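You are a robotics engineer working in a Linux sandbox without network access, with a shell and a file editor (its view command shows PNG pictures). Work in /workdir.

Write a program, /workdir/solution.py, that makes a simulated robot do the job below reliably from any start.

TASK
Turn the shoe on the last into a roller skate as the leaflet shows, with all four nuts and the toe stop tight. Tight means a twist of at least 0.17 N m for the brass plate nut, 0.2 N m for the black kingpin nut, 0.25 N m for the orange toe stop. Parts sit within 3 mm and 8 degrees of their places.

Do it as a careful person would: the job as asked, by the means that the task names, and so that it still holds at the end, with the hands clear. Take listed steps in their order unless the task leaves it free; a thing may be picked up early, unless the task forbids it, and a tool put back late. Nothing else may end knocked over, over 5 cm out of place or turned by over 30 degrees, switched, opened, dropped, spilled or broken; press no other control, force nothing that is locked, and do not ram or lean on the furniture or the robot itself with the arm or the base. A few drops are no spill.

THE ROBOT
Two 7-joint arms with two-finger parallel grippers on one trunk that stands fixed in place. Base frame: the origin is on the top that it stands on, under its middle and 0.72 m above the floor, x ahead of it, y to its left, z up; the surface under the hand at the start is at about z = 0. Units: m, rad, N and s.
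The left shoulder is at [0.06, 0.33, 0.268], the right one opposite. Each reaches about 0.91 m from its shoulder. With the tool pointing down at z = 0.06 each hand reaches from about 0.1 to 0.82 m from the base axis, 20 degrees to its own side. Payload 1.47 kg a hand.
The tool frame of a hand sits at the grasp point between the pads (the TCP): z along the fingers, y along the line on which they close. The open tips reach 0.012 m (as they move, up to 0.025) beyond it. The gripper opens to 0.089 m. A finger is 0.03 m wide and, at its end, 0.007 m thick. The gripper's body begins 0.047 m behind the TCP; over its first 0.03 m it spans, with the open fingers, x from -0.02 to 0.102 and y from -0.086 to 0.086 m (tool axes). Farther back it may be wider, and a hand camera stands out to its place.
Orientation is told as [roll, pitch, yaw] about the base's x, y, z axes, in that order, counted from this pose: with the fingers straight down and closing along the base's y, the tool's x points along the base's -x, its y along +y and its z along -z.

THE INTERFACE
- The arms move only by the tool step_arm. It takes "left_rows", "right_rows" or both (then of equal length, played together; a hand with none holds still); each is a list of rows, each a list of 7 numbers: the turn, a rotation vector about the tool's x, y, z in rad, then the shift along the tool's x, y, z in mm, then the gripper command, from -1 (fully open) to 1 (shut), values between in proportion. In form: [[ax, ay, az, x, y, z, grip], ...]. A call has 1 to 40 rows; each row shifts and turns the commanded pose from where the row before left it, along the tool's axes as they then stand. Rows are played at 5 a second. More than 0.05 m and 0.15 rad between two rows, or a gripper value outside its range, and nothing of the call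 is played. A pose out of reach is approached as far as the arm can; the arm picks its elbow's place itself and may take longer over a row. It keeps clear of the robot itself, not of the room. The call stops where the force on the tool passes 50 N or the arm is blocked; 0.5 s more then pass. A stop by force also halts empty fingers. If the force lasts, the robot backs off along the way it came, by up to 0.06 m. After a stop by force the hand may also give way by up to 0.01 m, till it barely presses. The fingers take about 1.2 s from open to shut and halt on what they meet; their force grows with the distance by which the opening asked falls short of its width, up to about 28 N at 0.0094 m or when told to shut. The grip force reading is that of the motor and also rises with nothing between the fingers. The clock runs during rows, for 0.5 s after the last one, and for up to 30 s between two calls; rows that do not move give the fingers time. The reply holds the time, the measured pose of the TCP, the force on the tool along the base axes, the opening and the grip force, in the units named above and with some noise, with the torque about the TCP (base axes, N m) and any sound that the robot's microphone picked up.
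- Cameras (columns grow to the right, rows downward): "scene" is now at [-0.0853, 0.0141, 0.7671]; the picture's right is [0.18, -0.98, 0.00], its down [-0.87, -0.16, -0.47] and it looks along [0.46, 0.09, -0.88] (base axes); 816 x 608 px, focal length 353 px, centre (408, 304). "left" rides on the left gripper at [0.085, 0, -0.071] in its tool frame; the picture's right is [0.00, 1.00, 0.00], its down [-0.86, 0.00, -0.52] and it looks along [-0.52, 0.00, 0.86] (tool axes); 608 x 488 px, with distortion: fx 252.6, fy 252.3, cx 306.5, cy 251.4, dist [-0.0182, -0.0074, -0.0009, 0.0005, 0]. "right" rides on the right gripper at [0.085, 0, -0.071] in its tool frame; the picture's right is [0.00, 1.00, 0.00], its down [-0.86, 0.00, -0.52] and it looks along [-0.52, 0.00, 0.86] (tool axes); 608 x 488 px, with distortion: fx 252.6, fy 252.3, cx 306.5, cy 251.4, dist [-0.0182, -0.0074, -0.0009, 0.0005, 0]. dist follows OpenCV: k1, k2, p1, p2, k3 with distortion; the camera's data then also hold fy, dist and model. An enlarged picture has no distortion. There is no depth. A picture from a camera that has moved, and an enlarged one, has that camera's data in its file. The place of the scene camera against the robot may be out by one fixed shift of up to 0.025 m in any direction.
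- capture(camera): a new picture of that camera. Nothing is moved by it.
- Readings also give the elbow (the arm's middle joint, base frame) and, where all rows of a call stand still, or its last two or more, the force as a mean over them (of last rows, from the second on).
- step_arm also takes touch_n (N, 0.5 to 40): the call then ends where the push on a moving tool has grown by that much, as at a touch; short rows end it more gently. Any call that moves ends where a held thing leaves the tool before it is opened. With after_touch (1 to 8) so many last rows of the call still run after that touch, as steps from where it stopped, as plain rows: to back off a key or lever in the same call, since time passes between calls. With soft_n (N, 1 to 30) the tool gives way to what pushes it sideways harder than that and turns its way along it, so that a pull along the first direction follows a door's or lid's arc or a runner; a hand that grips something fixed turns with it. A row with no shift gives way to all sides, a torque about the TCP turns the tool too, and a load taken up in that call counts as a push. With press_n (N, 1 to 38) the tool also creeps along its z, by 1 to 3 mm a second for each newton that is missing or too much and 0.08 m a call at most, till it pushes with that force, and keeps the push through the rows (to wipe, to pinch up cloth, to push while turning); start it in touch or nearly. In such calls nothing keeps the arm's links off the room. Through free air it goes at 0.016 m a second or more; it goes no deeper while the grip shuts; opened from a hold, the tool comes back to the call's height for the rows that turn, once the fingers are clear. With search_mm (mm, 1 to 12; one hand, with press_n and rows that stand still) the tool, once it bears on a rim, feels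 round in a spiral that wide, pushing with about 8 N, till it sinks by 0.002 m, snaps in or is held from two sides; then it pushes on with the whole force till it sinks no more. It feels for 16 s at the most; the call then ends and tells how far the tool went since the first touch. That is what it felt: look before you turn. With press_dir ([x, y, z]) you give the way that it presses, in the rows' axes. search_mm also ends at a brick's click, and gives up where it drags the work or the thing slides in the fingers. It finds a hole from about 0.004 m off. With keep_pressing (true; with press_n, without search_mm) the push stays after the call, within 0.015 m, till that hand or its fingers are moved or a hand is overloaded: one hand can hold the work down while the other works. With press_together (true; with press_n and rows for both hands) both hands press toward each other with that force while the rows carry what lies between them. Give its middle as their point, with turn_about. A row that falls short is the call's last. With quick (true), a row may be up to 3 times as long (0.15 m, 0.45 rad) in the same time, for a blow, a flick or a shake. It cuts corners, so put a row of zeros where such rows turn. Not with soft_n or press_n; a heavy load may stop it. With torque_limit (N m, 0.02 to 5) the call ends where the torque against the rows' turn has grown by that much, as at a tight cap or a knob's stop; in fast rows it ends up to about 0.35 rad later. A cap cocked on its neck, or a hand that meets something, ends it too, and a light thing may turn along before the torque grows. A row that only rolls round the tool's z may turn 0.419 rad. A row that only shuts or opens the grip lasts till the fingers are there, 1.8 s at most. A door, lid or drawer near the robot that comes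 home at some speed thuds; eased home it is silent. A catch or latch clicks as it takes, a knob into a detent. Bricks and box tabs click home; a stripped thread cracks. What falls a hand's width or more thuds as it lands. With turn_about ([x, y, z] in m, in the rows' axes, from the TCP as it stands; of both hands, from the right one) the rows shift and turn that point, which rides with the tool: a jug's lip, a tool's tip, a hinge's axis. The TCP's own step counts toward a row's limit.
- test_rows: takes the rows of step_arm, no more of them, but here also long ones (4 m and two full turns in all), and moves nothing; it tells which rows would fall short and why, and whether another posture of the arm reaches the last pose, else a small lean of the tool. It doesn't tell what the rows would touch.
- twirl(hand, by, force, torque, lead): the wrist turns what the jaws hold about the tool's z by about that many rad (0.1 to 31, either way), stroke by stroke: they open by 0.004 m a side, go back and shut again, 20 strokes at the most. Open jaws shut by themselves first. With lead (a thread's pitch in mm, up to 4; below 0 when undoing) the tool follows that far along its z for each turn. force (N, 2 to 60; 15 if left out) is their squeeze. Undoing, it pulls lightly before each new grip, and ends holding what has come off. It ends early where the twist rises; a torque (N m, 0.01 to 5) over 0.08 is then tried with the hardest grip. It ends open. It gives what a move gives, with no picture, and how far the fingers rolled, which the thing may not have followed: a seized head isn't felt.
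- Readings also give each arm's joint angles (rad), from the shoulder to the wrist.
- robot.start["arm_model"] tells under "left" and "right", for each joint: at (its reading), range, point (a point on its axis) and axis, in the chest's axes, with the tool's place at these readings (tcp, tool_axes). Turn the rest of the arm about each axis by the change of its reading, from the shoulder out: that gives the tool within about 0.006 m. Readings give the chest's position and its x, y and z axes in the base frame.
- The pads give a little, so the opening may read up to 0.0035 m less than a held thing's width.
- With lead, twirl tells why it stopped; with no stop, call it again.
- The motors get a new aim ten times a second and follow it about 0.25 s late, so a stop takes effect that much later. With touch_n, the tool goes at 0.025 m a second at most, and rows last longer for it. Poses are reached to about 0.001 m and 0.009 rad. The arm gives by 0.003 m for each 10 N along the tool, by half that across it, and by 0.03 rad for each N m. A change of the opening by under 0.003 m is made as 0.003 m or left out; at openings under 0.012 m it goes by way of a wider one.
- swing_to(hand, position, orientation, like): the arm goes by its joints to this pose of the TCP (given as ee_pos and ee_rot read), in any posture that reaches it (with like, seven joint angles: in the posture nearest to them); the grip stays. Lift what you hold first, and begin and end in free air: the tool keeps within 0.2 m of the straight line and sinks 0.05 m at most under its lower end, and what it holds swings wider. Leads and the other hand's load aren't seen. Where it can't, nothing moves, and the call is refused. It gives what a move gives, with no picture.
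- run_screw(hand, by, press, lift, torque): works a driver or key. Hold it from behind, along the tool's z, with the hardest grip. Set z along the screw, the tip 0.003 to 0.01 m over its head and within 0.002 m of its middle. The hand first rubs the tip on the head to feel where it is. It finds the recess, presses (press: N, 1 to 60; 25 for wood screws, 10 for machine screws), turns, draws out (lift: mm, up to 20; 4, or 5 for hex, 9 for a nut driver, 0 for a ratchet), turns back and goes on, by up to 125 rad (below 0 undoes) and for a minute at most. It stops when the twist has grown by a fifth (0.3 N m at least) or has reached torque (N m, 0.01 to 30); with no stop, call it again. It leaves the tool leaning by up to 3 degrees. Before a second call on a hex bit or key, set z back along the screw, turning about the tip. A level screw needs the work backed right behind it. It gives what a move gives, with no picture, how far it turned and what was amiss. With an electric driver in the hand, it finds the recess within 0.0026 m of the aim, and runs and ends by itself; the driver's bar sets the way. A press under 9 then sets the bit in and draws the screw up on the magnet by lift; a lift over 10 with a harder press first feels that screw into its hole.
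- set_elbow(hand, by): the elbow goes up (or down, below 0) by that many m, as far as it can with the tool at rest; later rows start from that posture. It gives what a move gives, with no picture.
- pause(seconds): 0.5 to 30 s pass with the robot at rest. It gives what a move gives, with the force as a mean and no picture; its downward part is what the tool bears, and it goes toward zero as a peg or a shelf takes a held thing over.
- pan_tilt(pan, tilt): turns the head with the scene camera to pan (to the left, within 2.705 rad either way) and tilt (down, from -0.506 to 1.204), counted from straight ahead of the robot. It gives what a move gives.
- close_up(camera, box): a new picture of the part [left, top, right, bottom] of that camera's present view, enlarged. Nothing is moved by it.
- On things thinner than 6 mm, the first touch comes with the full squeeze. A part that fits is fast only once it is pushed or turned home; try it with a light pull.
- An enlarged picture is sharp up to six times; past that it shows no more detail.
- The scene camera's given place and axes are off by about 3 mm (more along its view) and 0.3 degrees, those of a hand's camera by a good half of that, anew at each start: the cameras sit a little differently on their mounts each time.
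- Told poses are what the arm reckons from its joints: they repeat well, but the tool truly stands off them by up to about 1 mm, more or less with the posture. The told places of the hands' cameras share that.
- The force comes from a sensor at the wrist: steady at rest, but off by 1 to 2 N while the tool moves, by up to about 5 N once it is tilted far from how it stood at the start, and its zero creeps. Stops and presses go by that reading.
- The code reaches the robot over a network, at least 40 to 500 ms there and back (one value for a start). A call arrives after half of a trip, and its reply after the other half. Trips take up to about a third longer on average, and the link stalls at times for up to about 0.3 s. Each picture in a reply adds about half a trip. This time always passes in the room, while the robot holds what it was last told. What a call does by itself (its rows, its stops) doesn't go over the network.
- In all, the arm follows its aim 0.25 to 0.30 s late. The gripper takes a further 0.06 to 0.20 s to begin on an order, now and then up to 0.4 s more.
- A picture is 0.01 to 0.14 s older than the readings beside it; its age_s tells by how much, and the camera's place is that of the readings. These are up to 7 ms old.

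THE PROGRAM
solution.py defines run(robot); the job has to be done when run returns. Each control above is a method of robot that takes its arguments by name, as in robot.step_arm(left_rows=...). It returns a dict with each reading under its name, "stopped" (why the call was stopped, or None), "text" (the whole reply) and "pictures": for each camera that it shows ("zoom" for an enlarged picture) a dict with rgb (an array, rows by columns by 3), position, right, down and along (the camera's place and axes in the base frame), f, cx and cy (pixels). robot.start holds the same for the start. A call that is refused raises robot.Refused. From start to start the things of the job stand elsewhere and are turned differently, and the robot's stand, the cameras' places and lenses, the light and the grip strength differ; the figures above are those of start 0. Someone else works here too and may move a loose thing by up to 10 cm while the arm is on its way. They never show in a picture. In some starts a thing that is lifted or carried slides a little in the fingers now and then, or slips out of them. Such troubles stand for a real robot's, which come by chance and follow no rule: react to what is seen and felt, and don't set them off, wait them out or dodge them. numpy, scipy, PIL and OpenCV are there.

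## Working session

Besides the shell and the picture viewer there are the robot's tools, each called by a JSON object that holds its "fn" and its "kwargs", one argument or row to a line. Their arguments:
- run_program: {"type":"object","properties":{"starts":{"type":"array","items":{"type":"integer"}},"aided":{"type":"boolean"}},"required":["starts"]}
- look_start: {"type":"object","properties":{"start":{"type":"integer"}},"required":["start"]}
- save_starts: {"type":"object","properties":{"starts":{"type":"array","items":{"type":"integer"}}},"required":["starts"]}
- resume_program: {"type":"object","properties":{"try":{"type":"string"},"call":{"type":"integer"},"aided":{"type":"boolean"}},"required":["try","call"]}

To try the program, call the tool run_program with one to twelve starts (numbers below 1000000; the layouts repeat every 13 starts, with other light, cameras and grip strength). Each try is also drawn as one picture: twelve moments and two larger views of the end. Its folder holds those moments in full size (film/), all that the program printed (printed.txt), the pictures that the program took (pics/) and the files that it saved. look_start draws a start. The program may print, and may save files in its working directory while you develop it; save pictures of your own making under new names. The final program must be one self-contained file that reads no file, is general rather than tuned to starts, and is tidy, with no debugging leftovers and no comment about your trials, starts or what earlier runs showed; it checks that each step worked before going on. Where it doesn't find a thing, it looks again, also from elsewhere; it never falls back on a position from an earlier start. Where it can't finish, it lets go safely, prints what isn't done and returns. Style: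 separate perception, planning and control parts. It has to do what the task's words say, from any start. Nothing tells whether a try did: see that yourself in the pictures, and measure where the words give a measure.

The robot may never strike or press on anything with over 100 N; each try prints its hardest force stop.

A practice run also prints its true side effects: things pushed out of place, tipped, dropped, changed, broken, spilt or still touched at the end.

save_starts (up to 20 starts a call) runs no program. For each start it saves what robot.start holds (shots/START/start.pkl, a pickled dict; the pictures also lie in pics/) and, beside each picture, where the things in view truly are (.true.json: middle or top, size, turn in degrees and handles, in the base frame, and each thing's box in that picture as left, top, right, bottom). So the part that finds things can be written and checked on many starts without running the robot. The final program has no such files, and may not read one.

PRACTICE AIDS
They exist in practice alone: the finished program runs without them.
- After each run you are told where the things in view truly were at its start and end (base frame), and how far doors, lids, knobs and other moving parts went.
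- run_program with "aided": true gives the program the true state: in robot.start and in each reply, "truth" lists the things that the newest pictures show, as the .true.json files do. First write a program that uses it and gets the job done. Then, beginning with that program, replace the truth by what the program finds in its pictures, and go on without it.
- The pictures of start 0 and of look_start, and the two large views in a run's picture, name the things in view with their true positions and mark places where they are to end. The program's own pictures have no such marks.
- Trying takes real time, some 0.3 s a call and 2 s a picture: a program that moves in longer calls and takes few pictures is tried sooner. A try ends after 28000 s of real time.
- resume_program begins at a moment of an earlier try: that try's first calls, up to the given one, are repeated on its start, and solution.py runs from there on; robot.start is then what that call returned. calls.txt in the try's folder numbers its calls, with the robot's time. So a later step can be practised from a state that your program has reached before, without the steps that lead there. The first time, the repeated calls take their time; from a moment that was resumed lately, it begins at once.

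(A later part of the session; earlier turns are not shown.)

```bash
cd /workdir/runs; for s in 30 32; do echo == $s; grep -n '##\|best_grasp\|search\|calibrate' 015_start$s/log.txt | cut -c1-170 | head -14; grep -n 'identify' 015_start$s/log.txt | grep -v None | cut -c1-200 | head -42; done
```

```text
== 30
18:[11 17] calibrate [267.3  33.5 151. ] 90.06 cam [ 0.7 -0.  -1.3] dis 0.13 cpu 0.0
36:[23 39] calibrate [266.8  34.3 151. ] 90.02 cam [-2.3 -0.4  0.1] dis 0.32 cpu 0.0
416:[245 287] search 21 known; missing [] cpu 99.6
421:[248 302] best_grasp R plate None cpu 0.0
422:[248 302] best_grasp L plate None cpu 0.0
423:[248 302] ## plate: there is no way to take the plate
428:[251 305] best_grasp R plate None cpu 0.0
429:[251 305] best_grasp L plate None cpu 0.0
430:[251 305] ## plate: there is no way to take the plate
435:[254 309] best_grasp R plate None cpu 0.0
436:[254 309] best_grasp L plate None cpu 0.0
437:[254 309] ## plate: there is no way to take the plate
442:[257 312] best_grasp R plate None cpu 0.0
443:[257 312] best_grasp L plate None cpu 0.0
41:[27 44] identify 6 at [460.8 164.4  20. ] x1 -> red cushion [463.3 160.1  17. ] tilt 0 hd 0 q 0.75 ERR [0.3 0.1 0. ] true tilt 0 yaw -174.0 cpu 0.2
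43:[28 44] identify 6 at [364.8 196.4  20. ] x1 -> red cushion [364.4 195.1  17. ] tilt 0 hd 0 q 0.78 ERR [0.4 0.1 0. ] true tilt 0 yaw -160.0 cpu 0.3
47:[30 44] identify 6 at [370.8 400.4  20. ] x1 -> black nut [373.3 400.9  17.3] tilt 0 hd 0 q 0.60 ERR [ 0.3 -0.1  0.3] true tilt 0 yaw 7.0 cpu 0.3
49:[31 44] identify 6 at [212.8 250.4  20. ] x1 -> white cushion [213.7 251.2  17. ] tilt 0 hd 0 q 0.80 ERR [0.7 0.2 0. ] true tilt 0 yaw 51.0 cpu 0.5
51:[32 44] identify 6 at [228.8 306.4  20. ] x1 -> brass nut [228.6 307.   17. ] tilt 0 hd 0 q 0.86 ERR [0.6 0.  0. ] true tilt 0 yaw 118.0 cpu 0.1
53:[33 44] identify 6 at [330.8 300.4  20. ] x1 -> white cushion [331.4 300.   17. ] tilt 0 hd 0 q 0.84 ERR [0.4 0.  0. ] true tilt 0 yaw -46.0 cpu 0.3
55:[34 44] identify 6 at [186.8 322.4  20. ] x1 -> brass nut [183.7 322.   17. ] tilt 0 hd 0 q 0.86 ERR [0.7 0.  0. ] true tilt 0 yaw 24.0 cpu 0.2
57:[35 44] identify 6 at [286.8 368.4  20. ] x1 -> retainer [287.4 368.9  21. ] tilt 0 hd 0 q 0.79 ERR [ 0.4 -0.1  0. ] true tilt 0 yaw 90.0 cpu 0.3
65:[39 44] identify 6 at [292.8 426.4  20. ] x1 -> retainer [287.4 430.9  21. ] tilt 0 hd 0 q 0.71 ERR [ 0.4 -0.1  0. ] true tilt 0 yaw 90.0 cpu 0.5
69:[42 56] identify 1 at [410.8  32.4  20. ] x1 -> plate [411.6  29.8  21.2] tilt 0 hd 90 q 0.77 ERR [-0.4 -0.7  0.7] true tilt 0 yaw 90.0 cpu 0.8
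71:[43 56] identify 1 at [ 182.8 -187.6   20. ] x1 -> truck [ 201.6 -177.3   38. ] tilt 24 hd -41 q 0.65 ERR [ 0.1 -0.3  1. ] true tilt 23 yaw 139.0 cpu 0.4
73:[44 56] identify 6 at [ 304.8 -239.6   20. ] x1 -> green spacer [ 302.7 -241.1   16. ] tilt 0 hd 0 q 0.80 ERR [-0.3 -0.1  0. ] true tilt 0 yaw 133.0 cpu 0.2
79:[48 64] identify 6 at [392.8 470.4  20. ] x1 -> black nut [396.7 468.5  17.3] tilt 0 hd 0 q 0.75 ERR [0.7 0.5 0.3] true tilt 0 yaw -110.0 cpu 0.5
83:[51 71] identify 1 at [ 201.6 -177.3   38. ] x1 -> truck [ 201.3 -176.7   38.2] tilt 23 hd -41 q 0.70 ERR [-0.2  0.2  1.2] true tilt 23 yaw 139.0 cpu 0.5
92:[57 81] identify 1 at [ 445.2 -294.4   20. ] x1 -> toe stop [ 441.6 -287.9   27. ] tilt 0 hd 0 q 0.79 ERR [-0.4 -0.9  0. ] true tilt 0 yaw 62.0 cpu 0.3
94:[58 81] identify 6 at [ 303.2 -412.4   20. ] x1 -> brass nut [ 303.8 -418.7   10.8] tilt 95 hd 175 q 0.43 ERR [  75.8 -725.7   -6.2] true tilt 0 yaw 118.0 cpu 0.5
96:[59 81] identify 6 at [ 217.2 -170.4   20. ] x1 -> black nut [ 224.  -171.9   23.9] tilt 96 hd -105 q 0.43 ERR [-149.  -572.9    6.9] true tilt 0 yaw 7.0 cpu 0.5
100:[61 81] identify 6 at [ 367.2 -350.4   20. ] x1 -> brass nut [ 376.3 -356.7   21.7] tilt 94 hd -165 q 0.53 ERR [ 148.3 -663.7    4.7] true tilt 0 yaw 118.0 cpu 0.2
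104:[63 81] identify 6 at [ 393.2 -370.4   20. ] x1 -> brass nut [ 390.4 -366.2   21.9] tilt 97 hd -173 q 0.59 ERR [ 162.4 -673.2    4.9] true tilt 0 yaw 118.0 cpu 0.5
106:[64 81] identify 6 at [ 251.2 -158.4   20. ] x1 -> black nut [ 240.6 -150.3   17.3] tilt 0 hd 0 q 0.43 ERR [-132.4 -551.3    0.3] true tilt 0 yaw 7.0 cpu 0.6
108:[65 81] identify 6 at [ 277.2 -380.4   20. ] x1 -> brass nut [ 281.  -387.8   10.9] tilt 83 hd 164 q 0.36 ERR [  53.  -694.8   -6.1] true tilt 0 yaw 118.0 cpu 0.3
110:[66 81] identify 6 at [ 371.2 -380.4   20. ] x1 -> brass nut [ 379.7 -373.1   19.6] tilt 98 hd -162 q 0.55 ERR [ 151.7 -680.1    2.6] true tilt 0 yaw 118.0 cpu 0.3
118:[71 93] identify 6 at [ 217.2 -190.4   20. ] x1 -> retainer [ 215.4 -189.8   19.1] tilt 27 hd -25 q 0.54 ERR [ -71.6 -558.8   -1.9] true tilt 0 yaw 90.0 cpu 0.5
122:[73 93] identify 6 at [ 331.2 -382.4   20. ] x1 -> white cushion [ 341.1 -388.8   10.9] tilt 89 hd 35 q 0.39 ERR [ 128.1 -639.8   -6.1] true tilt 0 yaw 51.0 cpu 0.5
130:[78 102] identify 6 at [ 217.2 -192.4   20. ] x1 -> retainer [ 214.9 -191.1   18.5] tilt 24 hd -60 q 0.61 ERR [ -72.1 -560.1   -2.5] true tilt 0 yaw 90.0 cpu 0.5
136:[83 111] identify 6 at [ 367.2 -364.4   20. ] x1 -> brass nut [ 377.3 -354.9   21.7] tilt 95 hd -146 q 0.36 ERR [ 149.3 -661.9    4.7] true tilt 0 yaw 118.0 cpu 0.2
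138:[84 111] identify 6 at [ 363.2 -342.4   20. ] x1 -> brass nut [ 373.2 -341.7   21.7] tilt 95 hd -173 q 0.50 ERR [ 145.2 -648.7    4.7] true tilt 0 yaw 118.0 cpu 0.2
142:[86 111] identify 6 at [ 389.2 -356.4   20. ] x1 -> brass nut [ 388.3 -359.6   21.5] tilt 93 hd -159 q 0.65 ERR [ 160.3 -666.6    4.5] true tilt 0 yaw 118.0 cpu 0.7
144:[87 111] identify 6 at [ 339.2 -366.4   20. ] x1 -> retainer [ 338.3 -375.9   12.8] tilt 91 hd -75 q 0.63 ERR [  51.3 -744.9   -8.2] true tilt 0 yaw 90.0 cpu 0.7
150:[91 121] identify 6 at [ 217.2 -190.4   20. ] x1 -> white cushion [ 215.7 -190.7   21.8] tilt 31 hd -116 q 0.50 ERR [   2.7 -441.7    4.8] true tilt 0 yaw 51.0 cpu 0.5
178:[106 134] identify 6 at [ 155.2 -236.4   20. ] x1 -> brass nut [ 160.2 -240.4   17.1] tilt 97 hd -128 q 0.58 ERR [ -67.8 -547.4    0.1] true tilt 0 yaw 118.0 cpu 0.2
209:[128 174] identify 1 at [410.8  84.4  20. ] x1 -> plate [411.9  75.3  21. ] tilt 0 hd -90 q 0.53 ERR [-0.1 -0.3  0.5] true tilt 0 yaw 90.0 cpu 0.7
221:[135 179] identify 6 at [456.8 564.4  20. ] x1 -> black nut [462.  568.9  12.3] tilt 90 hd -81 q 0.57 ERR [ 66.  100.9  -4.7] true tilt 0 yaw -110.0 cpu 0.4
227:[139 186] identify 6 at [302.8 436.4  20. ] x1 -> black nut [304.  438.3  30.5] tilt 100 hd 168 q 0.37 ERR [-69.   37.3  13.5] true tilt 0 yaw 7.0 cpu 0.4
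261:[159 207] identify 6 at [290.8 430.4  20. ] x1 -> retainer [287.4 431.2  21. ] tilt 0 hd 0 q 0.77 ERR [0.4 0.2 0. ] true tilt 0 yaw 90.0 cpu 0.5
289:[176 228] identify 6 at [ 212.8 -119.6   20. ] x1 -> black nut [ 207.7 -127.2   23.7] tilt 86 hd 38 q 0.41 ERR [-165.3 -528.2    6.7] true tilt 0 yaw 7.0 cpu 0.5
291:[177 228] identify 6 at [162.8  62.4  20. ] x1 -> black nut [160.   67.3  12.4] tilt 89 hd 0 q 0.40 ERR [-213.  -333.7   -4.6] true tilt 0 yaw 7.0 cpu 0.3
295:[179 228] identify 6 at [156.8   8.4  20. ] x1 -> black nut [160.2   3.2  12.4] tilt 89 hd 0 q 0.59 ERR [-212.8 -397.8   -4.6] true tilt 0 yaw 7.0 cpu 0.3
307:[185 228] identify 6 at [156.8 -35.6  20. ] x1 -> black nut [160.2 -23.6  12.4] tilt 89 hd 0 q 0.54 ERR [-212.8 -424.6   -4.6] true tilt 0 yaw 7.0 cpu 0.2
321:[193 240] identify 6 at [164.8  98.4  20. ] x1 -> black nut [165.9 101.4  24. ] tilt 98 hd -180 q 0.58 ERR [-207.1 -299.6    7. ] true tilt 0 yaw 7.0 cpu 0.4
341:[205 255] identify 6 at [ 201.2 -154.4   20. ] x1 -> black nut [ 207.6 -163.7   23.6] tilt 93 hd -45 q 0.71 ERR [-165.4 -564.7    6.6] true tilt 0 yaw 7.0 cpu 0.4
343:[206 255] identify 6 at [ 177.2 -158.4   20. ] x1 -> black nut [ 186.7 -167.4   23.6] tilt 93 hd -40 q 0.45 ERR [-186.3 -568.4    6.6] true tilt 0 yaw 7.0 cpu 0.7
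== 32
18:[11 21] calibrate [266.6  33.9 151. ] 90.02 cam [ 1.3 -0.9 -1.8] dis 0.33 cpu 0.0
36:[23 44] calibrate [266.7  34.1 151. ] 89.71 cam [ 1.1 -0.5 -3.6] dis 0.26 cpu 0.0
166:[105 172] search 20 known; missing [] cpu 43.7
171:[108 177] best_grasp L plate None cpu 0.0
172:[108 177] best_grasp R plate None cpu 0.0
173:[108 177] ## plate: there is no way to take the plate
178:[111 182] best_grasp L plate None cpu 0.0
179:[111 182] best_grasp R plate None cpu 0.0
180:[111 182] ## plate: there is no way to take the plate
185:[114 187] best_grasp L plate None cpu 0.0
186:[114 187] best_grasp R plate None cpu 0.0
187:[114 187] ## plate: there is no way to take the plate
192:[117 192] best_grasp L plate None cpu 0.0
193:[117 192] best_grasp R plate None cpu 0.0
41:[27 50] identify 6 at [200.7 361.9  20. ] x1 -> black nut [197.  362.4  17.3] tilt 0 hd 0 q 0.76 ERR [1.  1.4 0.3] true tilt 0 yaw -107.0 cpu 0.2
43:[28 50] identify 6 at [366.7 155.9  20. ] x1 -> red cushion [366.9 154.1  17. ] tilt 0 hd 0 q 0.72 ERR [-0.1  1.1  0. ] true tilt 0 yaw 177.0 cpu 0.3
45:[29 50] identify 6 at [384.7 421.9  20. ] x1 -> red cushion [386.3 422.5  17. ] tilt 0 hd 0 q 0.75 ERR [1.3 0.5 0. ] true tilt 0 yaw -156.0 cpu 0.3
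47:[30 50] identify 6 at [200.7 457.9  20. ] x1 -> black nut [201.3 461.4  17.3] tilt 0 hd 0 q 0.72 ERR [1.3 1.4 0.3] true tilt 0 yaw 94.0 cpu 0.2
51:[32 50] identify 6 at [384.7 291.9  20. ] x1 -> brass nut [384.6 292.5  17. ] tilt 0 hd 0 q 0.83 ERR [0.6 0.5 0. ] true tilt 0 yaw -60.0 cpu 0.3
55:[34 50] identify 6 at [294.7 235.9  20. ] x1 -> white cushion [294.5 237.2  17. ] tilt 0 hd 0 q 0.79 ERR [0.5 1.2 0. ] true tilt 0 yaw 63.0 cpu 0.5
57:[35 50] identify 6 at [458.7 287.9  20. ] x1 -> white cushion [458.6 289.1  17. ] tilt 0 hd 0 q 0.80 ERR [0.6 0.1 0. ] true tilt 0 yaw -169.0 cpu 0.5
59:[36 50] identify 6 at [286.7 369.9  20. ] x1 -> retainer [288.1 369.9  21. ] tilt 0 hd 0 q 0.81 ERR [1.1 0.9 0. ] true tilt 0 yaw 90.0 cpu 0.5
67:[40 50] identify 6 at [294.7 429.9  20. ] x1 -> retainer [288.4 432.   21. ] tilt 0 hd 0 q 0.70 ERR [1.4 1.  0. ] true tilt 0 yaw 90.0 cpu 0.8
71:[43 68] identify 1 at [412.7  31.9  20. ] x1 -> plate [412.5  29.3  21.3] tilt 0 hd 90 q 0.74 ERR [ 0.6 -1.1  0.7] true tilt 0 yaw 90.0 cpu 1.0
73:[44 68] identify 1 at [ 260.7 -180.1   20. ] x1 -> truck [ 271.7 -175.6   38.1] tilt 1 hd -90 q 0.68 ERR [-0.3  0.4 -0. ] true tilt 0 yaw 90.0 cpu 0.6
86:[54 90] identify 1 at [ 250.6 -406.1   20. ] x1 -> truck [ 256.4 -399.5   30.1] tilt 34 hd -74 q 0.66 ERR [ 0.6 -0.5  0.3] true tilt 33 yaw 106.0 cpu 0.5
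88:[55 90] identify 1 at [ 390.6 -352.1   20. ] x1 -> toe stop [ 388.5 -346.4   27. ] tilt 0 hd 0 q 0.80 ERR [ 0.5 -0.4  0. ] true tilt 0 yaw 109.0 cpu 0.4
90:[56 90] identify 6 at [ 450.6 -334.1   20. ] x1 -> green spacer [ 452.5 -335.9   16. ] tilt 0 hd 0 q 0.76 ERR [0.5 0.1 0. ] true tilt 0 yaw 87.0 cpu 0.3
96:[59 90] identify 6 at [ 206.6 -204.1   20. ] x1 -> brass nut [ 214.6 -195.7   21.9] tilt 83 hd 85 q 0.83 ERR [-169.4 -487.7    4.9] true tilt 0 yaw -60.0 cpu 0.4
100:[62 100] identify 1 at [414.6 -28.1  20. ] x1 -> plate [412.8 -15.1  21. ] tilt 0 hd 90 q 0.36 ERR [  0.7 -45.7   0.6] true tilt 0 yaw 90.0 cpu 0.8
102:[63 100] identify 6 at [ 252.6 -194.1   20. ] x1 -> black nut [ 248.2 -185.8   23.5] tilt 88 hd -0 q 0.77 ERR [  52.2 -546.8    6.5] true tilt 0 yaw -107.0 cpu 0.4
104:[64 100] identify 6 at [ 296.6 -196.1   20. ] x1 -> black nut [ 294.3 -191.8   23.9] tilt 96 hd -84 q 0.45 ERR [  98.3 -552.8    6.9] true tilt 0 yaw -107.0 cpu 0.2
114:[72 116] identify 6 at [ 270.6 -378.1   20. ] x1 -> black nut [ 274.2 -390.5   12.6] tilt 87 hd 1 q 0.36 ERR [  78.2 -751.5   -4.4] true tilt 0 yaw -107.0 cpu 0.5
116:[73 116] identify 6 at [ 226.6 -204.1   20. ] x1 -> brass nut [ 227.1 -195.3   22. ] tilt 81 hd 95 q 0.84 ERR [-156.9 -487.3    5. ] true tilt 0 yaw -60.0 cpu 0.5
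118:[74 116] identify 6 at [ 204.6 -204.1   20. ] x1 -> brass nut [ 214.1 -195.3   22. ] tilt 82 hd 85 q 0.78 ERR [-169.9 -487.3    5. ] true tilt 0 yaw -60.0 cpu 0.9
124:[78 125] identify 6 at [ 298.6 -164.1   20. ] x1 -> black nut [ 300.8 -167.6   22.8] tilt 31 hd 30 q 0.38 ERR [ 104.8 -528.6    5.8] true tilt 0 yaw -107.0 cpu 0.6
128:[80 125] identify 6 at [ 162.6 -118.1   20. ] x1 -> black nut [ 169.9 -120.4   23.3] tilt 80 hd 0 q 0.42 ERR [ -26.1 -481.4    6.3] true tilt 0 yaw -107.0 cpu 0.4
148:[93 147] identify 6 at [ 492.6 -428.1   20. ] x1 -> retainer [ 484.7 -437.4   12.7] tilt 90 hd -77 q 0.46 ERR [ 197.7 -806.4   -8.3] true tilt 0 yaw 90.0 cpu 0.5
150:[94 147] identify 6 at [ 304.6 -476.1   20. ] x1 -> black nut [ 296.3 -475.3   13. ] tilt 43 hd -180 q 0.40 ERR [ 100.3 -836.3   -4. ] true tilt 0 yaw -107.0 cpu 0.3
158:[99 156] identify 6 at [ 296.3 -475.3   13. ] x1 -> white cushion [ 289.9 -469.7   11. ] tilt 92 hd -85 q 0.57 ERR [  -4.1 -705.7   -6. ] true tilt 0 yaw 63.0 cpu 0.6
165:[105 172] identify 6 at [428.7 391.9  20. ] x1 -> brass nut [429.  391.1  17. ] tilt 0 hd 0 q 0.90 ERR [1.  0.1 0. ] true tilt 0 yaw 164.0 cpu 0.3
170:[108 177] identify 1 at [412.5  29.3  21.3] x1 -> plate [411.4  29.7  21.3] tilt 0 hd 90 q 0.72 ERR [-0.5 -0.8  0.7] true tilt 0 yaw 90.0 cpu 0.9
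177:[111 182] identify 1 at [411.4  29.7  21.3] x1 -> plate [411.2  30.1  21.1] tilt 0 hd 90 q 0.78 ERR [-0.7 -0.4  0.6] true tilt 0 yaw 90.0 cpu 1.0
184:[114 187] identify 1 at [411.2  30.1  21.1] x1 -> plate [411.3  30.1  21.2] tilt 0 hd 90 q 0.76 ERR [-0.6 -0.4  0.6] true tilt 0 yaw 90.0 cpu 1.0
191:[117 192] identify 1 at [411.3  30.1  21.2] x1 -> plate [411.3  30.1  21.2] tilt 0 hd 90 q 0.76 ERR [-0.7 -0.4  0.6] true tilt 0 yaw 90.0 cpu 1.0
198:[120 197] identify 1 at [411.3  30.1  21.2] x1 -> plate [411.3  30.1  21.2] tilt 0 hd 90 q 0.77 ERR [-0.6 -0.4  0.6] true tilt 0 yaw 90.0 cpu 0.8
205:[123 202] identify 1 at [411.3  30.1  21.2] x1 -> plate [411.3  30.   21.2] tilt 0 hd 90 q 0.77 ERR [-0.7 -0.4  0.7] true tilt 0 yaw 90.0 cpu 0.7
212:[126 206] identify 1 at [411.3  30.   21.2] x1 -> plate [411.3  30.1  21.2] tilt 0 hd 90 q 0.77 ERR [-0.6 -0.4  0.6] true tilt 0 yaw 90.0 cpu 0.7
219:[129 210] identify 1 at [411.3  30.1  21.2] x1 -> plate [411.3  30.1  21.2] tilt 0 hd 90 q 0.77 ERR [-0.6 -0.4  0.6] true tilt 0 yaw 90.0 cpu 1.0
226:[132 216] identify 1 at [411.3  30.1  21.2] x1 -> plate [411.3  30.1  21.2] tilt 0 hd 90 q 0.77 ERR [-0.6 -0.4  0.6] true tilt 0 yaw 90.0 cpu 1.0
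233:[135 221] identify 1 at [411.3  30.1  21.2] x1 -> plate [411.3  30.1  21.2] tilt 0 hd 90 q 0.78 ERR [-0.6 -0.4  0.6] true tilt 0 yaw 90.0 cpu 1.0
```

```bash
cd /workdir/runs; grep -n '##' 015_start28/log.txt | cut -c1-150; n=$(grep -n 'does not get tight' 015_start28/log.txt | head -1 | cut -d: -f1); m=$(grep -n 'heel: done' 015_start28/log.txt | head -1 | cut -d: -f1); sed -n "$((m+1)),$((m+100))p" 015_start28/log.txt | grep -v 'capture\|close_up' | cut -c1-230
```

```text
168:[112 155] ## plate: done
239:[175 277] ## brass nut at the heel: done
285:[199 346] ## brass nut at the toe: there is no way to take the brass nut
416:[319 592] ## brass nut at the toe: the brass nut at the toe does not get tight
509:[409 784] ## brass nut at the toe: the brass nut at the toe does not get tight
602:[499 973] ## brass nut at the toe: the brass nut at the toe does not get tight
695:[589 1167] ## brass nut at the toe: the brass nut at the toe does not get tight
704:[596 1176] ## brass nut at the toe: the fingers met something on their way to the brass nut
799:[687 1368] ## brass nut at the toe: the brass nut at the toe does not get tight
892:[777 1559] ## brass nut at the toe: the brass nut at the toe does not get tight
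901:[784 1568] ## brass nut at the toe: the fingers met something on their way to the brass nut
908:[788 1572] ## Stopped: the brass nut at the toe could not be fitted.
909:[788 1572] ## Not done: brass nut at the toe, red cushion at the heel, red cushion at the toe, truck at the heel, truck at the toe, white cushion 
[176 278]   . step_ l 1  [266.7  56.4 260.7] [-0.  0.  0.] F [ 0.8 -0.3 -0.3] Tz 0.0 w 25.2 j7 -2.22 
[177 279]   . swing l 0  [266.9  56.6 319.6] [-0.  0.  0.] F [ 0.3  0.  -0.5] Tz 0.0 w 25.2 j7 -2.22 
[178 283]   . swing l 0  [324.9 456.9 109.3] [   0.   -0. -140.] F [ 0.4 -0.1 -0.2] Tz 0.0 w 25.2 j7 0.26 
[180 283] identify 6 at [263.2 576.4  20. ] x1 -> None cpu 0.2
[181 283] identify 6 at [273.6 572.3  13.4] x1 -> None cpu 0.4
[182 283] identify 6 at [358.  483.9  10.7] x1 -> brass nut [361.9 484.4  10.4] tilt 92 hd -96 q 0.45 ERR [-2.1  0.4  0.4] true tilt 90 yaw 179.0 cpu 0.2
[182 283] best_grasp L brass nut c 15.7 at [361.5 477.1  32.7] tilt 43 lean 45 held [-10.    0.   21.2] op 33 cpu 0.4
[182 283] best_grasp R brass nut None cpu 1.2
[183 288]   . step_ l 1  [325.3 456.7 109.5] [   0.   -0. -140.] F [ 0.4 -0.1 -0.1] Tz 0.01 w 32.4 j7 0.25 
[184 291]   . swing l 0  [358.2 418.5  94.4] [ -0.  43. -94.] F [-0.2 -0.5 -0.1] Tz 0.0 w 32.4 j7 2.44 
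[185 291] identify 6 at [361.9 484.4  10.4] x2 -> brass nut [364.3 484.1   7.5] tilt 90 hd 166 q 0.61 ERR [ 0.3  0.1 -2.5] true tilt 90 yaw 179.0 cpu 0.3
[185 291] best_grasp L brass nut c 15.1 at [364.5 499.1  27.8] tilt 60 lean 30 held [-10.    0.   23.2] op 33 cpu 0.3
[186 299]   . swing l 0  [365.5 573.   70.7] [ 0. 60. 89.] F [ 1.  -0.6  0. ] Tz -0.16 w 32.4 j7 -2.77 
[187 299] identify 6 at [364.3 484.1   7.5] x2 -> brass nut [364.1 484.1   7.4] tilt 90 hd -169 q 0.58 ERR [ 0.1  0.1 -2.6] true tilt 90 yaw 179.0 cpu 0.4
[187 299] best_grasp L brass nut c 17.1 at [364.  476.3  29.5] tilt 45 lean 45 held [-10.    0.   21.2] op 33 cpu 0.8
[188 307]   . swing l 0  [362.3 416.4  90.1] [ -0.  45. -92.] F [-0.2 -0.1 -0.1] Tz 0.0 w 32.4 j7 2.48 
[189 307] identify 6 at [364.1 484.1   7.4] x2 -> brass nut [364.4 484.    7.2] tilt 90 hd 0 q 0.65 ERR [ 0.4 -0.  -2.8] true tilt 90 yaw 179.0 cpu 0.4
[189 307] best_grasp L brass nut c 15.5 at [364.6 499.1  27.4] tilt 60 lean 30 held [-10.    0.   23.2] op 33 cpu 0.5
[190 315]   . swing l 0  [366.  572.7  69.8] [ 0. 60. 90.] F [ 0.9 -0.4  0.2] Tz -0.15 w 32.4 j7 -2.76 
[191 315] identify 6 at [364.4 484.    7.2] x2 -> brass nut [364.4 484.1   7.3] tilt 90 hd 180 q 0.63 ERR [ 0.4  0.1 -2.7] true tilt 90 yaw 179.0 cpu 0.4
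[191 315] best_grasp L brass nut c 17.2 at [364.2 474.8  30.8] tilt 45 lean 45 held [-10.    0.   23.2] op 33 cpu 0.8
[192 323]   . swing l 0  [363.1 415.1  91. ] [ -0.  45. -91.] F [ 0.2 -0.2 -0.3] Tz 0.04 w 32.4 j7 2.49 
[193 323] identify 6 at [364.4 484.1   7.3] x2 -> brass nut [364.5 484.1   7.7] tilt 90 hd 177 q 0.64 ERR [ 0.5  0.1 -2.3] true tilt 90 yaw 179.0 cpu 0.4
[193 323] best_grasp L brass nut c 15.0 at [364.7 497.4  27. ] tilt 60 lean 30 held [-10.    0.   21.2] op 33 cpu 0.4
[194 331]   . swing l 0  [365.6 571.   69.9] [ 0. 60. 89.] F [ 1.1 -0.8  0.5] Tz -0.17 w 32.4 j7 -2.76 
[195 331] identify 6 at [364.5 484.1   7.7] x2 -> brass nut [364.2 484.2   7.7] tilt 90 hd -22 q 0.60 ERR [ 0.2  0.2 -2.3] true tilt 90 yaw 179.0 cpu 0.4
[195 331] best_grasp L brass nut c 16.9 at [364.1 476.3  29.7] tilt 45 lean 45 held [-10.    0.   21.2] op 33 cpu 0.6
[196 339]   . swing l 0  [362.2 416.7  90. ] [  0.  45. -91.] F [-0.1 -0.3 -0.2] Tz 0.01 w 32.4 j7 2.49 
[197 339] identify 6 at [364.2 484.2   7.7] x2 -> brass nut [364.3 484.1   7.8] tilt 90 hd 2 q 0.63 ERR [ 0.3  0.1 -2.2] true tilt 90 yaw 179.0 cpu 0.3
[197 339] best_grasp L brass nut c 14.9 at [364.5 497.4  27. ] tilt 60 lean 30 held [-10.    0.   21.2] op 33 cpu 0.3
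[198 346]   . swing l 0  [365.3 571.5  69.9] [-0. 60. 89.] F [ 1.  -0.6 -0.1] Tz -0.15 w 32.4 j7 -2.77 
[199 346] identify 6 at [364.3 484.1   7.8] x2 -> brass nut [364.  484.4  10.4] tilt 90 hd -174 q 0.64 ERR [0.  0.4 0.4] true tilt 90 yaw 179.0 cpu 0.3
[199 346] best_grasp L brass nut c 16.2 at [363.9 476.6  32.5] tilt 45 lean 45 held [-10.    0.   21.2] op 33 cpu 0.4
[199 346] ## brass nut at the toe: there is no way to take the brass nut
[200 348]   . step_ l 1  [365.6 571.   80.1] [-0. 60. 89.] F [ 1.1 -0.6  0.8] Tz -0.17 w 32.4 j7 -2.76 
[201 351]   . swing l 0  [331.8 512.2 109.6] [  0.   0. 140.] F [ 0.6 -0.1 -0.3] Tz 0.0 w 32.4 j7 -1.28 
[203 351] identify 6 at [364.  484.4  10.4] x1 -> brass nut [364.4 484.3  10.3] tilt 90 hd 161 q 0.56 ERR [0.4 0.3 0.3] true tilt 90 yaw 179.0 cpu 0.2
[203 351] best_grasp L brass nut c 13.6 at [364.6 497.6  29.5] tilt 60 lean 30 held [-10.    0.   21.2] op 33 cpu 0.2
[203 351] best_grasp R brass nut None cpu 1.0
[204 356]   . swing l 0  [365.9 571.2  71.5] [ 0. 60. 89.] F [ 0.7 -0.4 -0.6] Tz -0.13 w 32.4 j7 -2.77 
[205 356] identify 6 at [364.4 484.3  10.3] x2 -> brass nut [364.  484.6   7.8] tilt 91 hd -9 q 0.64 ERR [-0.   0.6 -2.2] true tilt 90 yaw 179.0 cpu 0.3
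[205 356] best_grasp L brass nut c 16.7 at [363.9 476.9  29.9] tilt 44 lean 45 held [-10.    0.   21.2] op 33 cpu 0.5
[206 363]   . swing l 0  [363.  417.7  90.5] [  0.  44. -91.] F [ 0.1 -0.3 -0.5] Tz 0.04 w 32.4 j7 2.49 
[207 363] identify 6 at [364.  484.6   7.8] x2 -> brass nut [364.2 484.5   5.9] tilt 90 hd -6 q 0.53 ERR [ 0.2  0.5 -4.1] true tilt 90 yaw 179.0 cpu 0.3
[207 363] best_grasp L brass nut c 17.4 at [364.1 475.3  29.4] tilt 45 lean 45 held [-10.    0.   23.2] op 33 cpu 0.5
[209 366]   . step_ l 2  [364.1 443.8  61.5] [  0.  45. -91.] F [ 0.1 -0.1 -0.4] Tz 0.02 w 32.4 j7 2.58 
[210 368]   . step_ l 4 tou7 [363.6 466.   39.4] [  0.  45. -91.] F [ 0.1 -0.5 -0.4] Tz 0.03 w 32.4 j7 2.65 
[211 369]   . step_ l 5 tou4 [363.7 475.   29.4] [  0.  45. -91.] F [-0.3 -0.3 -0.2] Tz 0.0 w 32.4 j7 2.69 
[212 371]   . step_ l 1  [363.5 475.1  29.3] [  0.  45. -91.] F [-0.4 -0.4 -0.1] Tz 0.0 w 20.9 j7 2.69 
[213 372]   . step_ l 2 tou15 [363.8 475.2  43.9] [  0.  45. -91.] F [-0.3 -0.2 -0.7] Tz -0.01 w 20.9 j7 2.63 
[214 373]   . step_ l 3  [363.9 475.4  89.4] [  0.  45. -91.] F [-0.3 -0.3 -0.4] Tz -0.01 w 20.9 j7 2.45 
[215 376]   . swing l 0  [363.4 474.9 319.8] [ -0.   0. -14.] F [ 0.  -0.2 -0.7] Tz 0.0 w 20.9 j7 2.46 
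[216 378]   . swing l 0  [407.  423.6 101.8] [  0. -13.  -0.] F [ 0.  -0.1 -0.5] Tz 0.02 w 20.9 j7 2.72 
[218 380]   . step_ l 5 tou7 [406.6 423.9  55.2] [  0. -13.   0.] F [ 0.2 -0.4 -0.3] Tz 0.02 w 20.9 j7 2.64 
[219 382]   . step_ l 6 tou4 [406.4 423.6  39.9] [  0. -13.   0.] F [ 0.2 -0.4 -0.3] Tz 0.01 w 20.9 j7 2.56 
[220 383]   . step_ l 1  [406.2 423.6  39.8] [  0. -13.   0.] F [ 0.  -0.4  0. ] Tz 0.01 w 32.8 j7 2.56 
[221 385]   . step_ l 4  [395.2 423.8  88.9] [  0. -13.   0.] F [ 0.  -0.4  0.1] Tz 0.02 w 32.8 j7 2.7 
[222 387]   . swing l 0  [442.7 386.3 118.8] [  0.   0. -60.] F [ 0.2 -0.1 -0.3] Tz 0.01 w 32.8 j7 1.95 
[224 387] identify 6 at [421.2 423.7  19.5] x1 -> brass nut [413.7 423.8  17. ] tilt 0 hd 0 q 0.80 ERR [ 0.7 -0.2  0. ] true tilt 180 yaw -126.0 cpu 0.9
[224 387] best_grasp L brass nut c 0.0 at [415.2 421.2  38.2] tilt 0 lean 0 held [ 3.   0.  21.2] op 33 cpu 0.5
[225 390]   . swing l 0  [414.7 421.2 123.2] [  0.   0. -60.] F [ 0.  -0.3 -0.2] Tz 0.0 w 32.8 j7 1.85 
[226 390] identify 6 at [413.7 423.8  17. ] x2 -> brass nut [413.5 423.8  17. ] tilt 0 hd 0 q 0.75 ERR [ 0.5 -0.2  0. ] true tilt 180 yaw -126.0 cpu 0.4
[226 390] best_grasp L brass nut c 0.0 at [415.  421.2  38.2] tilt 0 lean 0 held [ 3.   0.  21.2] op 33 cpu 0.5
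[228 392]   . step_ l 2  [414.6 421.2  82.8] [ -0.   0. -60.] F [ 0.3  0.2 -0.5] Tz 0.01 w 32.8 j7 1.85 
[229 394]   . step_ l 4 tou7 [414.6 421.1  52.1] [  0.   0. -60.] F [ 0.1 -0.3 -0.2] Tz 0.01 w 32.8 j7 1.85 
[230 396]   . step_ l 5 tou4 [415.1 421.3  38.1] [  0.   0. -60.] F [ 0.1 -0.3 -0.1] Tz 0.01 w 32.8 j7 1.84 
[231 397]   . step_ l 1  [415.3 421.3  38. ] [  0.   0. -60.] F [ 0.2 -0.2 -0.2] Tz 0.01 w 20.3 j7 1.84 
[232 399]   . step_ l 2 tou15 [415.  421.3  52.6] [  0.   0. -60.] F [ 0.2  0.1 -1. ] Tz 0.0 w 20.3 j7 1.85 
[233 400]   . step_ l 3  [414.3 421.   98.3] [  0.   0. -60.] F [ 0.2 -0.1 -1. ] Tz 0.0 w 20.3 j7 1.85 
[234 402]   . swing l 0  [413.8 421.3 320. ] [  0.  -0. -59.] F [ 0.8  0.  -0.7] Tz 0.01 w 20.3 j7 1.85 
[235 404]   . swing l 0  [268.8  51.8 253. ] [ -0.   0. -75.] F [ 0.  -0.2 -0.8] Tz 0.0 w 20.3 j7 2.74 
[236 404] find_in_hand brass nut was [ 3.  0. 21.] now [ 2.9  0.  21.1] change [ 0.1  0.  -0.1] [-0.   0.1  0. ] q 0.60 ERR [-0.  -0.3 -0.1] true tilt 180 yaw -141.0 cpu 0.1
[237 407]   . step_ l 6 tou7 [268.8  52.  201.7] [ -0.   0. -75.] F [ 0.1 -0.3 -0.7] Tz 0.01 w 20.3 j7 2.74 
[238 409]   . step_ l 5 tou4 [268.8  52.2 187.1] [ -0.   0. -75.] F [ 0.2 -0.2 -0.3] Tz 0.01 w 20.3 j7 2.74 
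[238 409] lower brass nut at the toe off [-0.   0.  -2.8] cpu 0.0
[239 410]   . step_ l 1  [268.8  52.3 187. ] [ -0.  -0. -75.] F [ 0.  -0.1  0. ] Tz 0.0 w 25.6 j7 2.73 
[240 411]   . step_ l 2  [268.4  54.7 188.3] [ -0.   0. -75.] F [ 0.2 -0.2  0. ] Tz 0.0 w 25.6 j7 2.73 
[241 413]   . step_ l 1  [268.   54.6 188.2] [ -0.   0. -75.] F [-1.6 -0.2  0.3] Tz 0.0 w 20.0 j7 2.73 
[242 416]   . step_ l 14 tor0.1 [267.9  54.5 188. ] [ -0.   0. -21.] F [-1.1  0.9  3.3] Tz 0.02 w 20.0 j7 -2.2 
[243 417]   . step_ l 1  [267.7  54.6 186.7] [ -0.   0. -21.] F [ 0.3 -0.1 -0.2] Tz 0.0 w 25.2 j7 -2.2 
```

```bash
cd /workdir/runs; sed -n "340,420p" 015_start28/log.txt | grep 'tor\|find_on' | cut -c1-200 | awk 'NR%2==1'; grep -n 'find_on_pin' 015_start28/log.txt | cut -c1-220; ls 015_start28/pics | sed -n '1,3p;150,400p' | tr '\n' ' ' | head -c 2500; sed -n '224,227p' 015_start28/calls.txt
```

```text
[246 425]   . step_ l 12 tor0.1 [267.6  54.8 187.7] [ -0.   0. -22.] F [-0.7  0.7  3.2] Tz 0.02 w 20.9 j7 -2.23 
[254 443]   . step_ l 12 tor0.1 [267.5  54.4 187. ] [ -0.   0. -23.] F [-1.2  0.6  3. ] Tz 0.02 w 20.3 j7 -2.25 
[262 461]   . step_ l 12 tor0.1 [267.8  54.8 186.4] [ -0.   0. -22.] F [-0.9  0.6  3.2] Tz 0.02 w 20.9 j7 -2.24 
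[270 478]   . step_ l 12 tor0.1 [267.7  54.5 185.9] [ -0.   0. -22.] F [-1.1  0.3  3.1] Tz 0.02 w 20.9 j7 -2.25 
[278 496]   . step_ l 12 tor0.1 [268.   54.4 185.2] [ -0.  -0. -22.] F [-0.9 -0.2  2.8] Tz 0.01 w 20.0 j7 -2.25 
[286 514]   . step_ l 12 tor0.1 [267.6  54.8 184.7] [ -0.   0. -21.] F [-0.8  1.   2.9] Tz 0.01 w 20.9 j7 -2.25 
[294 533]   . step_ l 12 tor0.1 [268.2  54.9 183.9] [ -0.   0. -22.] F [-0.5  1.   2. ] Tz 0.0 w 20.3 j7 -2.27 
[302 551]   . step_ l 12 tor0.1 [267.9  54.3 183.2] [ -0.   0. -21.] F [-1.1  1.7  3.3] Tz 0.01 w 20.0 j7 -2.26 
[310 569]   . step_ l 12 tor0.1 [267.4  54.8 182.9] [  0.   0. -21.] F [-2.8  1.9  3.5] Tz 0.02 w 20.0 j7 -2.27 
[318 590]   . step_ l 30 tor0.23 [267.8  54.7 188.5] [ -0.  -0. -13.] F [-0.1 -0.1 -0.4] Tz 0.01 w 20.9 j7 -2.16 
161:[107 146] find_on_pin plate [ 0.1 -0.2 -0.6] [0.1 0.3 0.1] q 0.86 ERR [-0.6  0.2 -0.2] true tilt 0 yaw 90.0 cpu 0.6
233:[171 270] find_on_pin brass nut at the heel [0.  0.1 0.5] [0.2 0.3 0. ] q 0.74 ERR [0.8 0.1 1.3] true tilt 0 yaw 156.0 cpu 0.2
419:[321 593] find_on_pin brass nut at the toe [-0.4 -0.   0.1] [-0.  -0.1 -0. ] q 0.78 ERR [ 0.1  0.4 -0.1] true tilt 180 yaw 36.0 cpu 0.2
512:[411 786] find_on_pin brass nut at the toe [-0.6 -0.3  0.8] [ 0.7 -0.1 -0. ] q 0.67 ERR [0.8 0.6 0.6] true tilt 180 yaw -140.0 cpu 0.3
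605:[501 974] find_on_pin brass nut at the toe [-0.1  0.3  0.7] [-0.1 -0.4 -0. ] q 0.73 ERR [0.4 0.1 0.5] true tilt 180 yaw 64.0 cpu 0.2
698:[591 1169] find_on_pin brass nut at the toe [0.1 0.1 0.7] [-0.2 -0.  -0. ] q 0.77 ERR [ 0.2 -0.1  0.5] true tilt 180 yaw -52.0 cpu 0.2
707:[598 1178] find_on_pin brass nut at the toe [0.3 0.6 1. ] [-0.1 -0.1  0. ] q 0.57 ERR [ 0.7 -0.3  0.8] true tilt 180 yaw -51.0 cpu 0.2
710:[600 1180] find_on_pin brass nut at the toe [ 0.1 -0.1 -0.6] [-0.1 -0.2 -0. ] q 0.80 ERR [-0.1 -0.1 -0.8] true tilt 180 yaw -51.0 cpu 0.2
802:[689 1369] find_on_pin brass nut at the toe [-0.1  0.1  0.4] [-0.1  0.1  0. ] q 0.81 ERR [0.2 0.1 0.2] true tilt 180 yaw 115.0 cpu 0.2
895:[779 1561] find_on_pin brass nut at the toe [-0.2  0.2  0.8] [-0.2 -0.   0. ] q 0.77 ERR [-0.7  0.2  0.6] true tilt 180 yaw -4.0 cpu 0.2
904:[786 1570] find_on_pin brass nut at the toe [0.3 0.3 0.3] [-0.  -0.3  0. ] q 0.56 ERR [-0.6 -0.3  0.1] true tilt 180 yaw -4.0 cpu 0.2
907:[788 1572] find_on_pin brass nut at the toe [ 0.   0.6 -0.2] [-0.3 -0.5 -0. ] q 0.79 ERR [-0.3 -0.  -0.4] true tilt 180 yaw -4.0 cpu 0.2
000_left.json 000_left.png 000_right.json 212_left.png 213_zoom.json 213_zoom.png 214_zoom.json 214_zoom.png 215_zoom.json 215_zoom.png 219_zoom.json 219_zoom.png 221_zoom.json 221_zoom.png 224_zoom.json 224_zoom.png 226_zoom.json 226_zoom.png 228_zoom.json 228_zoom.png 231_zoom.json 231_zoom.png 233_zoom.json 233_zoom.png 236_zoom.json 236_zoom.png 239_left.json 239_left.png 240_zoom.json 240_zoom.png 242_zoom.json 242_zoom.png 244_zoom.json 244_zoom.png 262_left.json 262_left.png 263_zoom.json 263_zoom.png 265_zoom.json 265_zoom.png 275_zoom.json 275_zoom.png 367_zoom.json 367_zoom.png 463_zoom.json 463_zoom.png 557_zoom.json 557_zoom.png 650_zoom.json 650_zoom.png 657_zoom.json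 657_zoom.png 659_zoom.json 659_zoom.png 751_zoom.json 751_zoom.png 844_zoom.json 844_zoom.png 851_zoom.json 851_zoom.png 853_zoom.json 853_zoom.png 224 387.7 s close_up
225 390.1 s swing_to
226 390.2 s close_up
227 391.3 s test_rows
```

```bash
cd /workdir/runs/015_start28; grep -n 'close_up' calls.txt | awk -F: '{print $2}' | awk '{printf "%s:%s ", $1, $2}' | tail -c 900; echo; python3 -c "
import cv2,numpy as np
fs=['221_zoom','224_zoom','226_zoom','228_zoom','233_zoom','236_zoom','240_zoom','242_zoom','244_zoom','263_zoom','265_zoom','275_zoom']
ims=[]
for f in fs:
    im=cv2.imread('pics/'+f+'.png'); h,w=im.shape[:2]
    im=im[h//2-h//4:h//2+h//4, w//2-h//4:w//2+h//4]; im=cv2.resize(im,(330,330)); cv2.putText(im,f,(5,20),0,0.6,(0,0,255),2); ims.append(im)
cv2.imwrite('/workdir/dev/v1.png',np.vstack([np.hstack(ims[i:i+4]) for i in (0,4,8)]))
"
```

```text
5:8.4 7:11.4 9:14.3 11:17.2 17:28.2 19:31.1 21:34.0 23:36.9 27:42.3 28:42.7 29:43.2 30:43.6 31:44.1 32:44.6 33:45.3 34:46.0 35:46.5 36:47.0 37:47.5 38:47.7 41:51.2 42:52.3 43:53.1 44:53.5 45:53.9 50:62.5 54:69.6 55:70.3 58:74.4 59:74.9 60:75.9 61:76.9 70:91.1 71:92.2 72:92.9 73:93.7 76:98.4 77:99.2 81:107.2 84:112.6 85:113.5 86:114.5 89:119.2 92:123.1 102:137.0 107:145.7 117:161.8 120:165.1 129:177.5 171:269.9 180:283.8 181:284.1 182:284.7 185:291.3 187:298.8 189:307.0 191:314.9 193:323.1 195:331.0 197:338.9 199:346.5 203:351.6 205:355.7 207:363.5 224:387.7 226:390.2 236:404.0 321:593.1 411:785.7 501:974.6 591:1168.8 598:1177.9 600:1180.0 689:1369.2 779:1561.0 786:1570.1 788:1572.2 
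```

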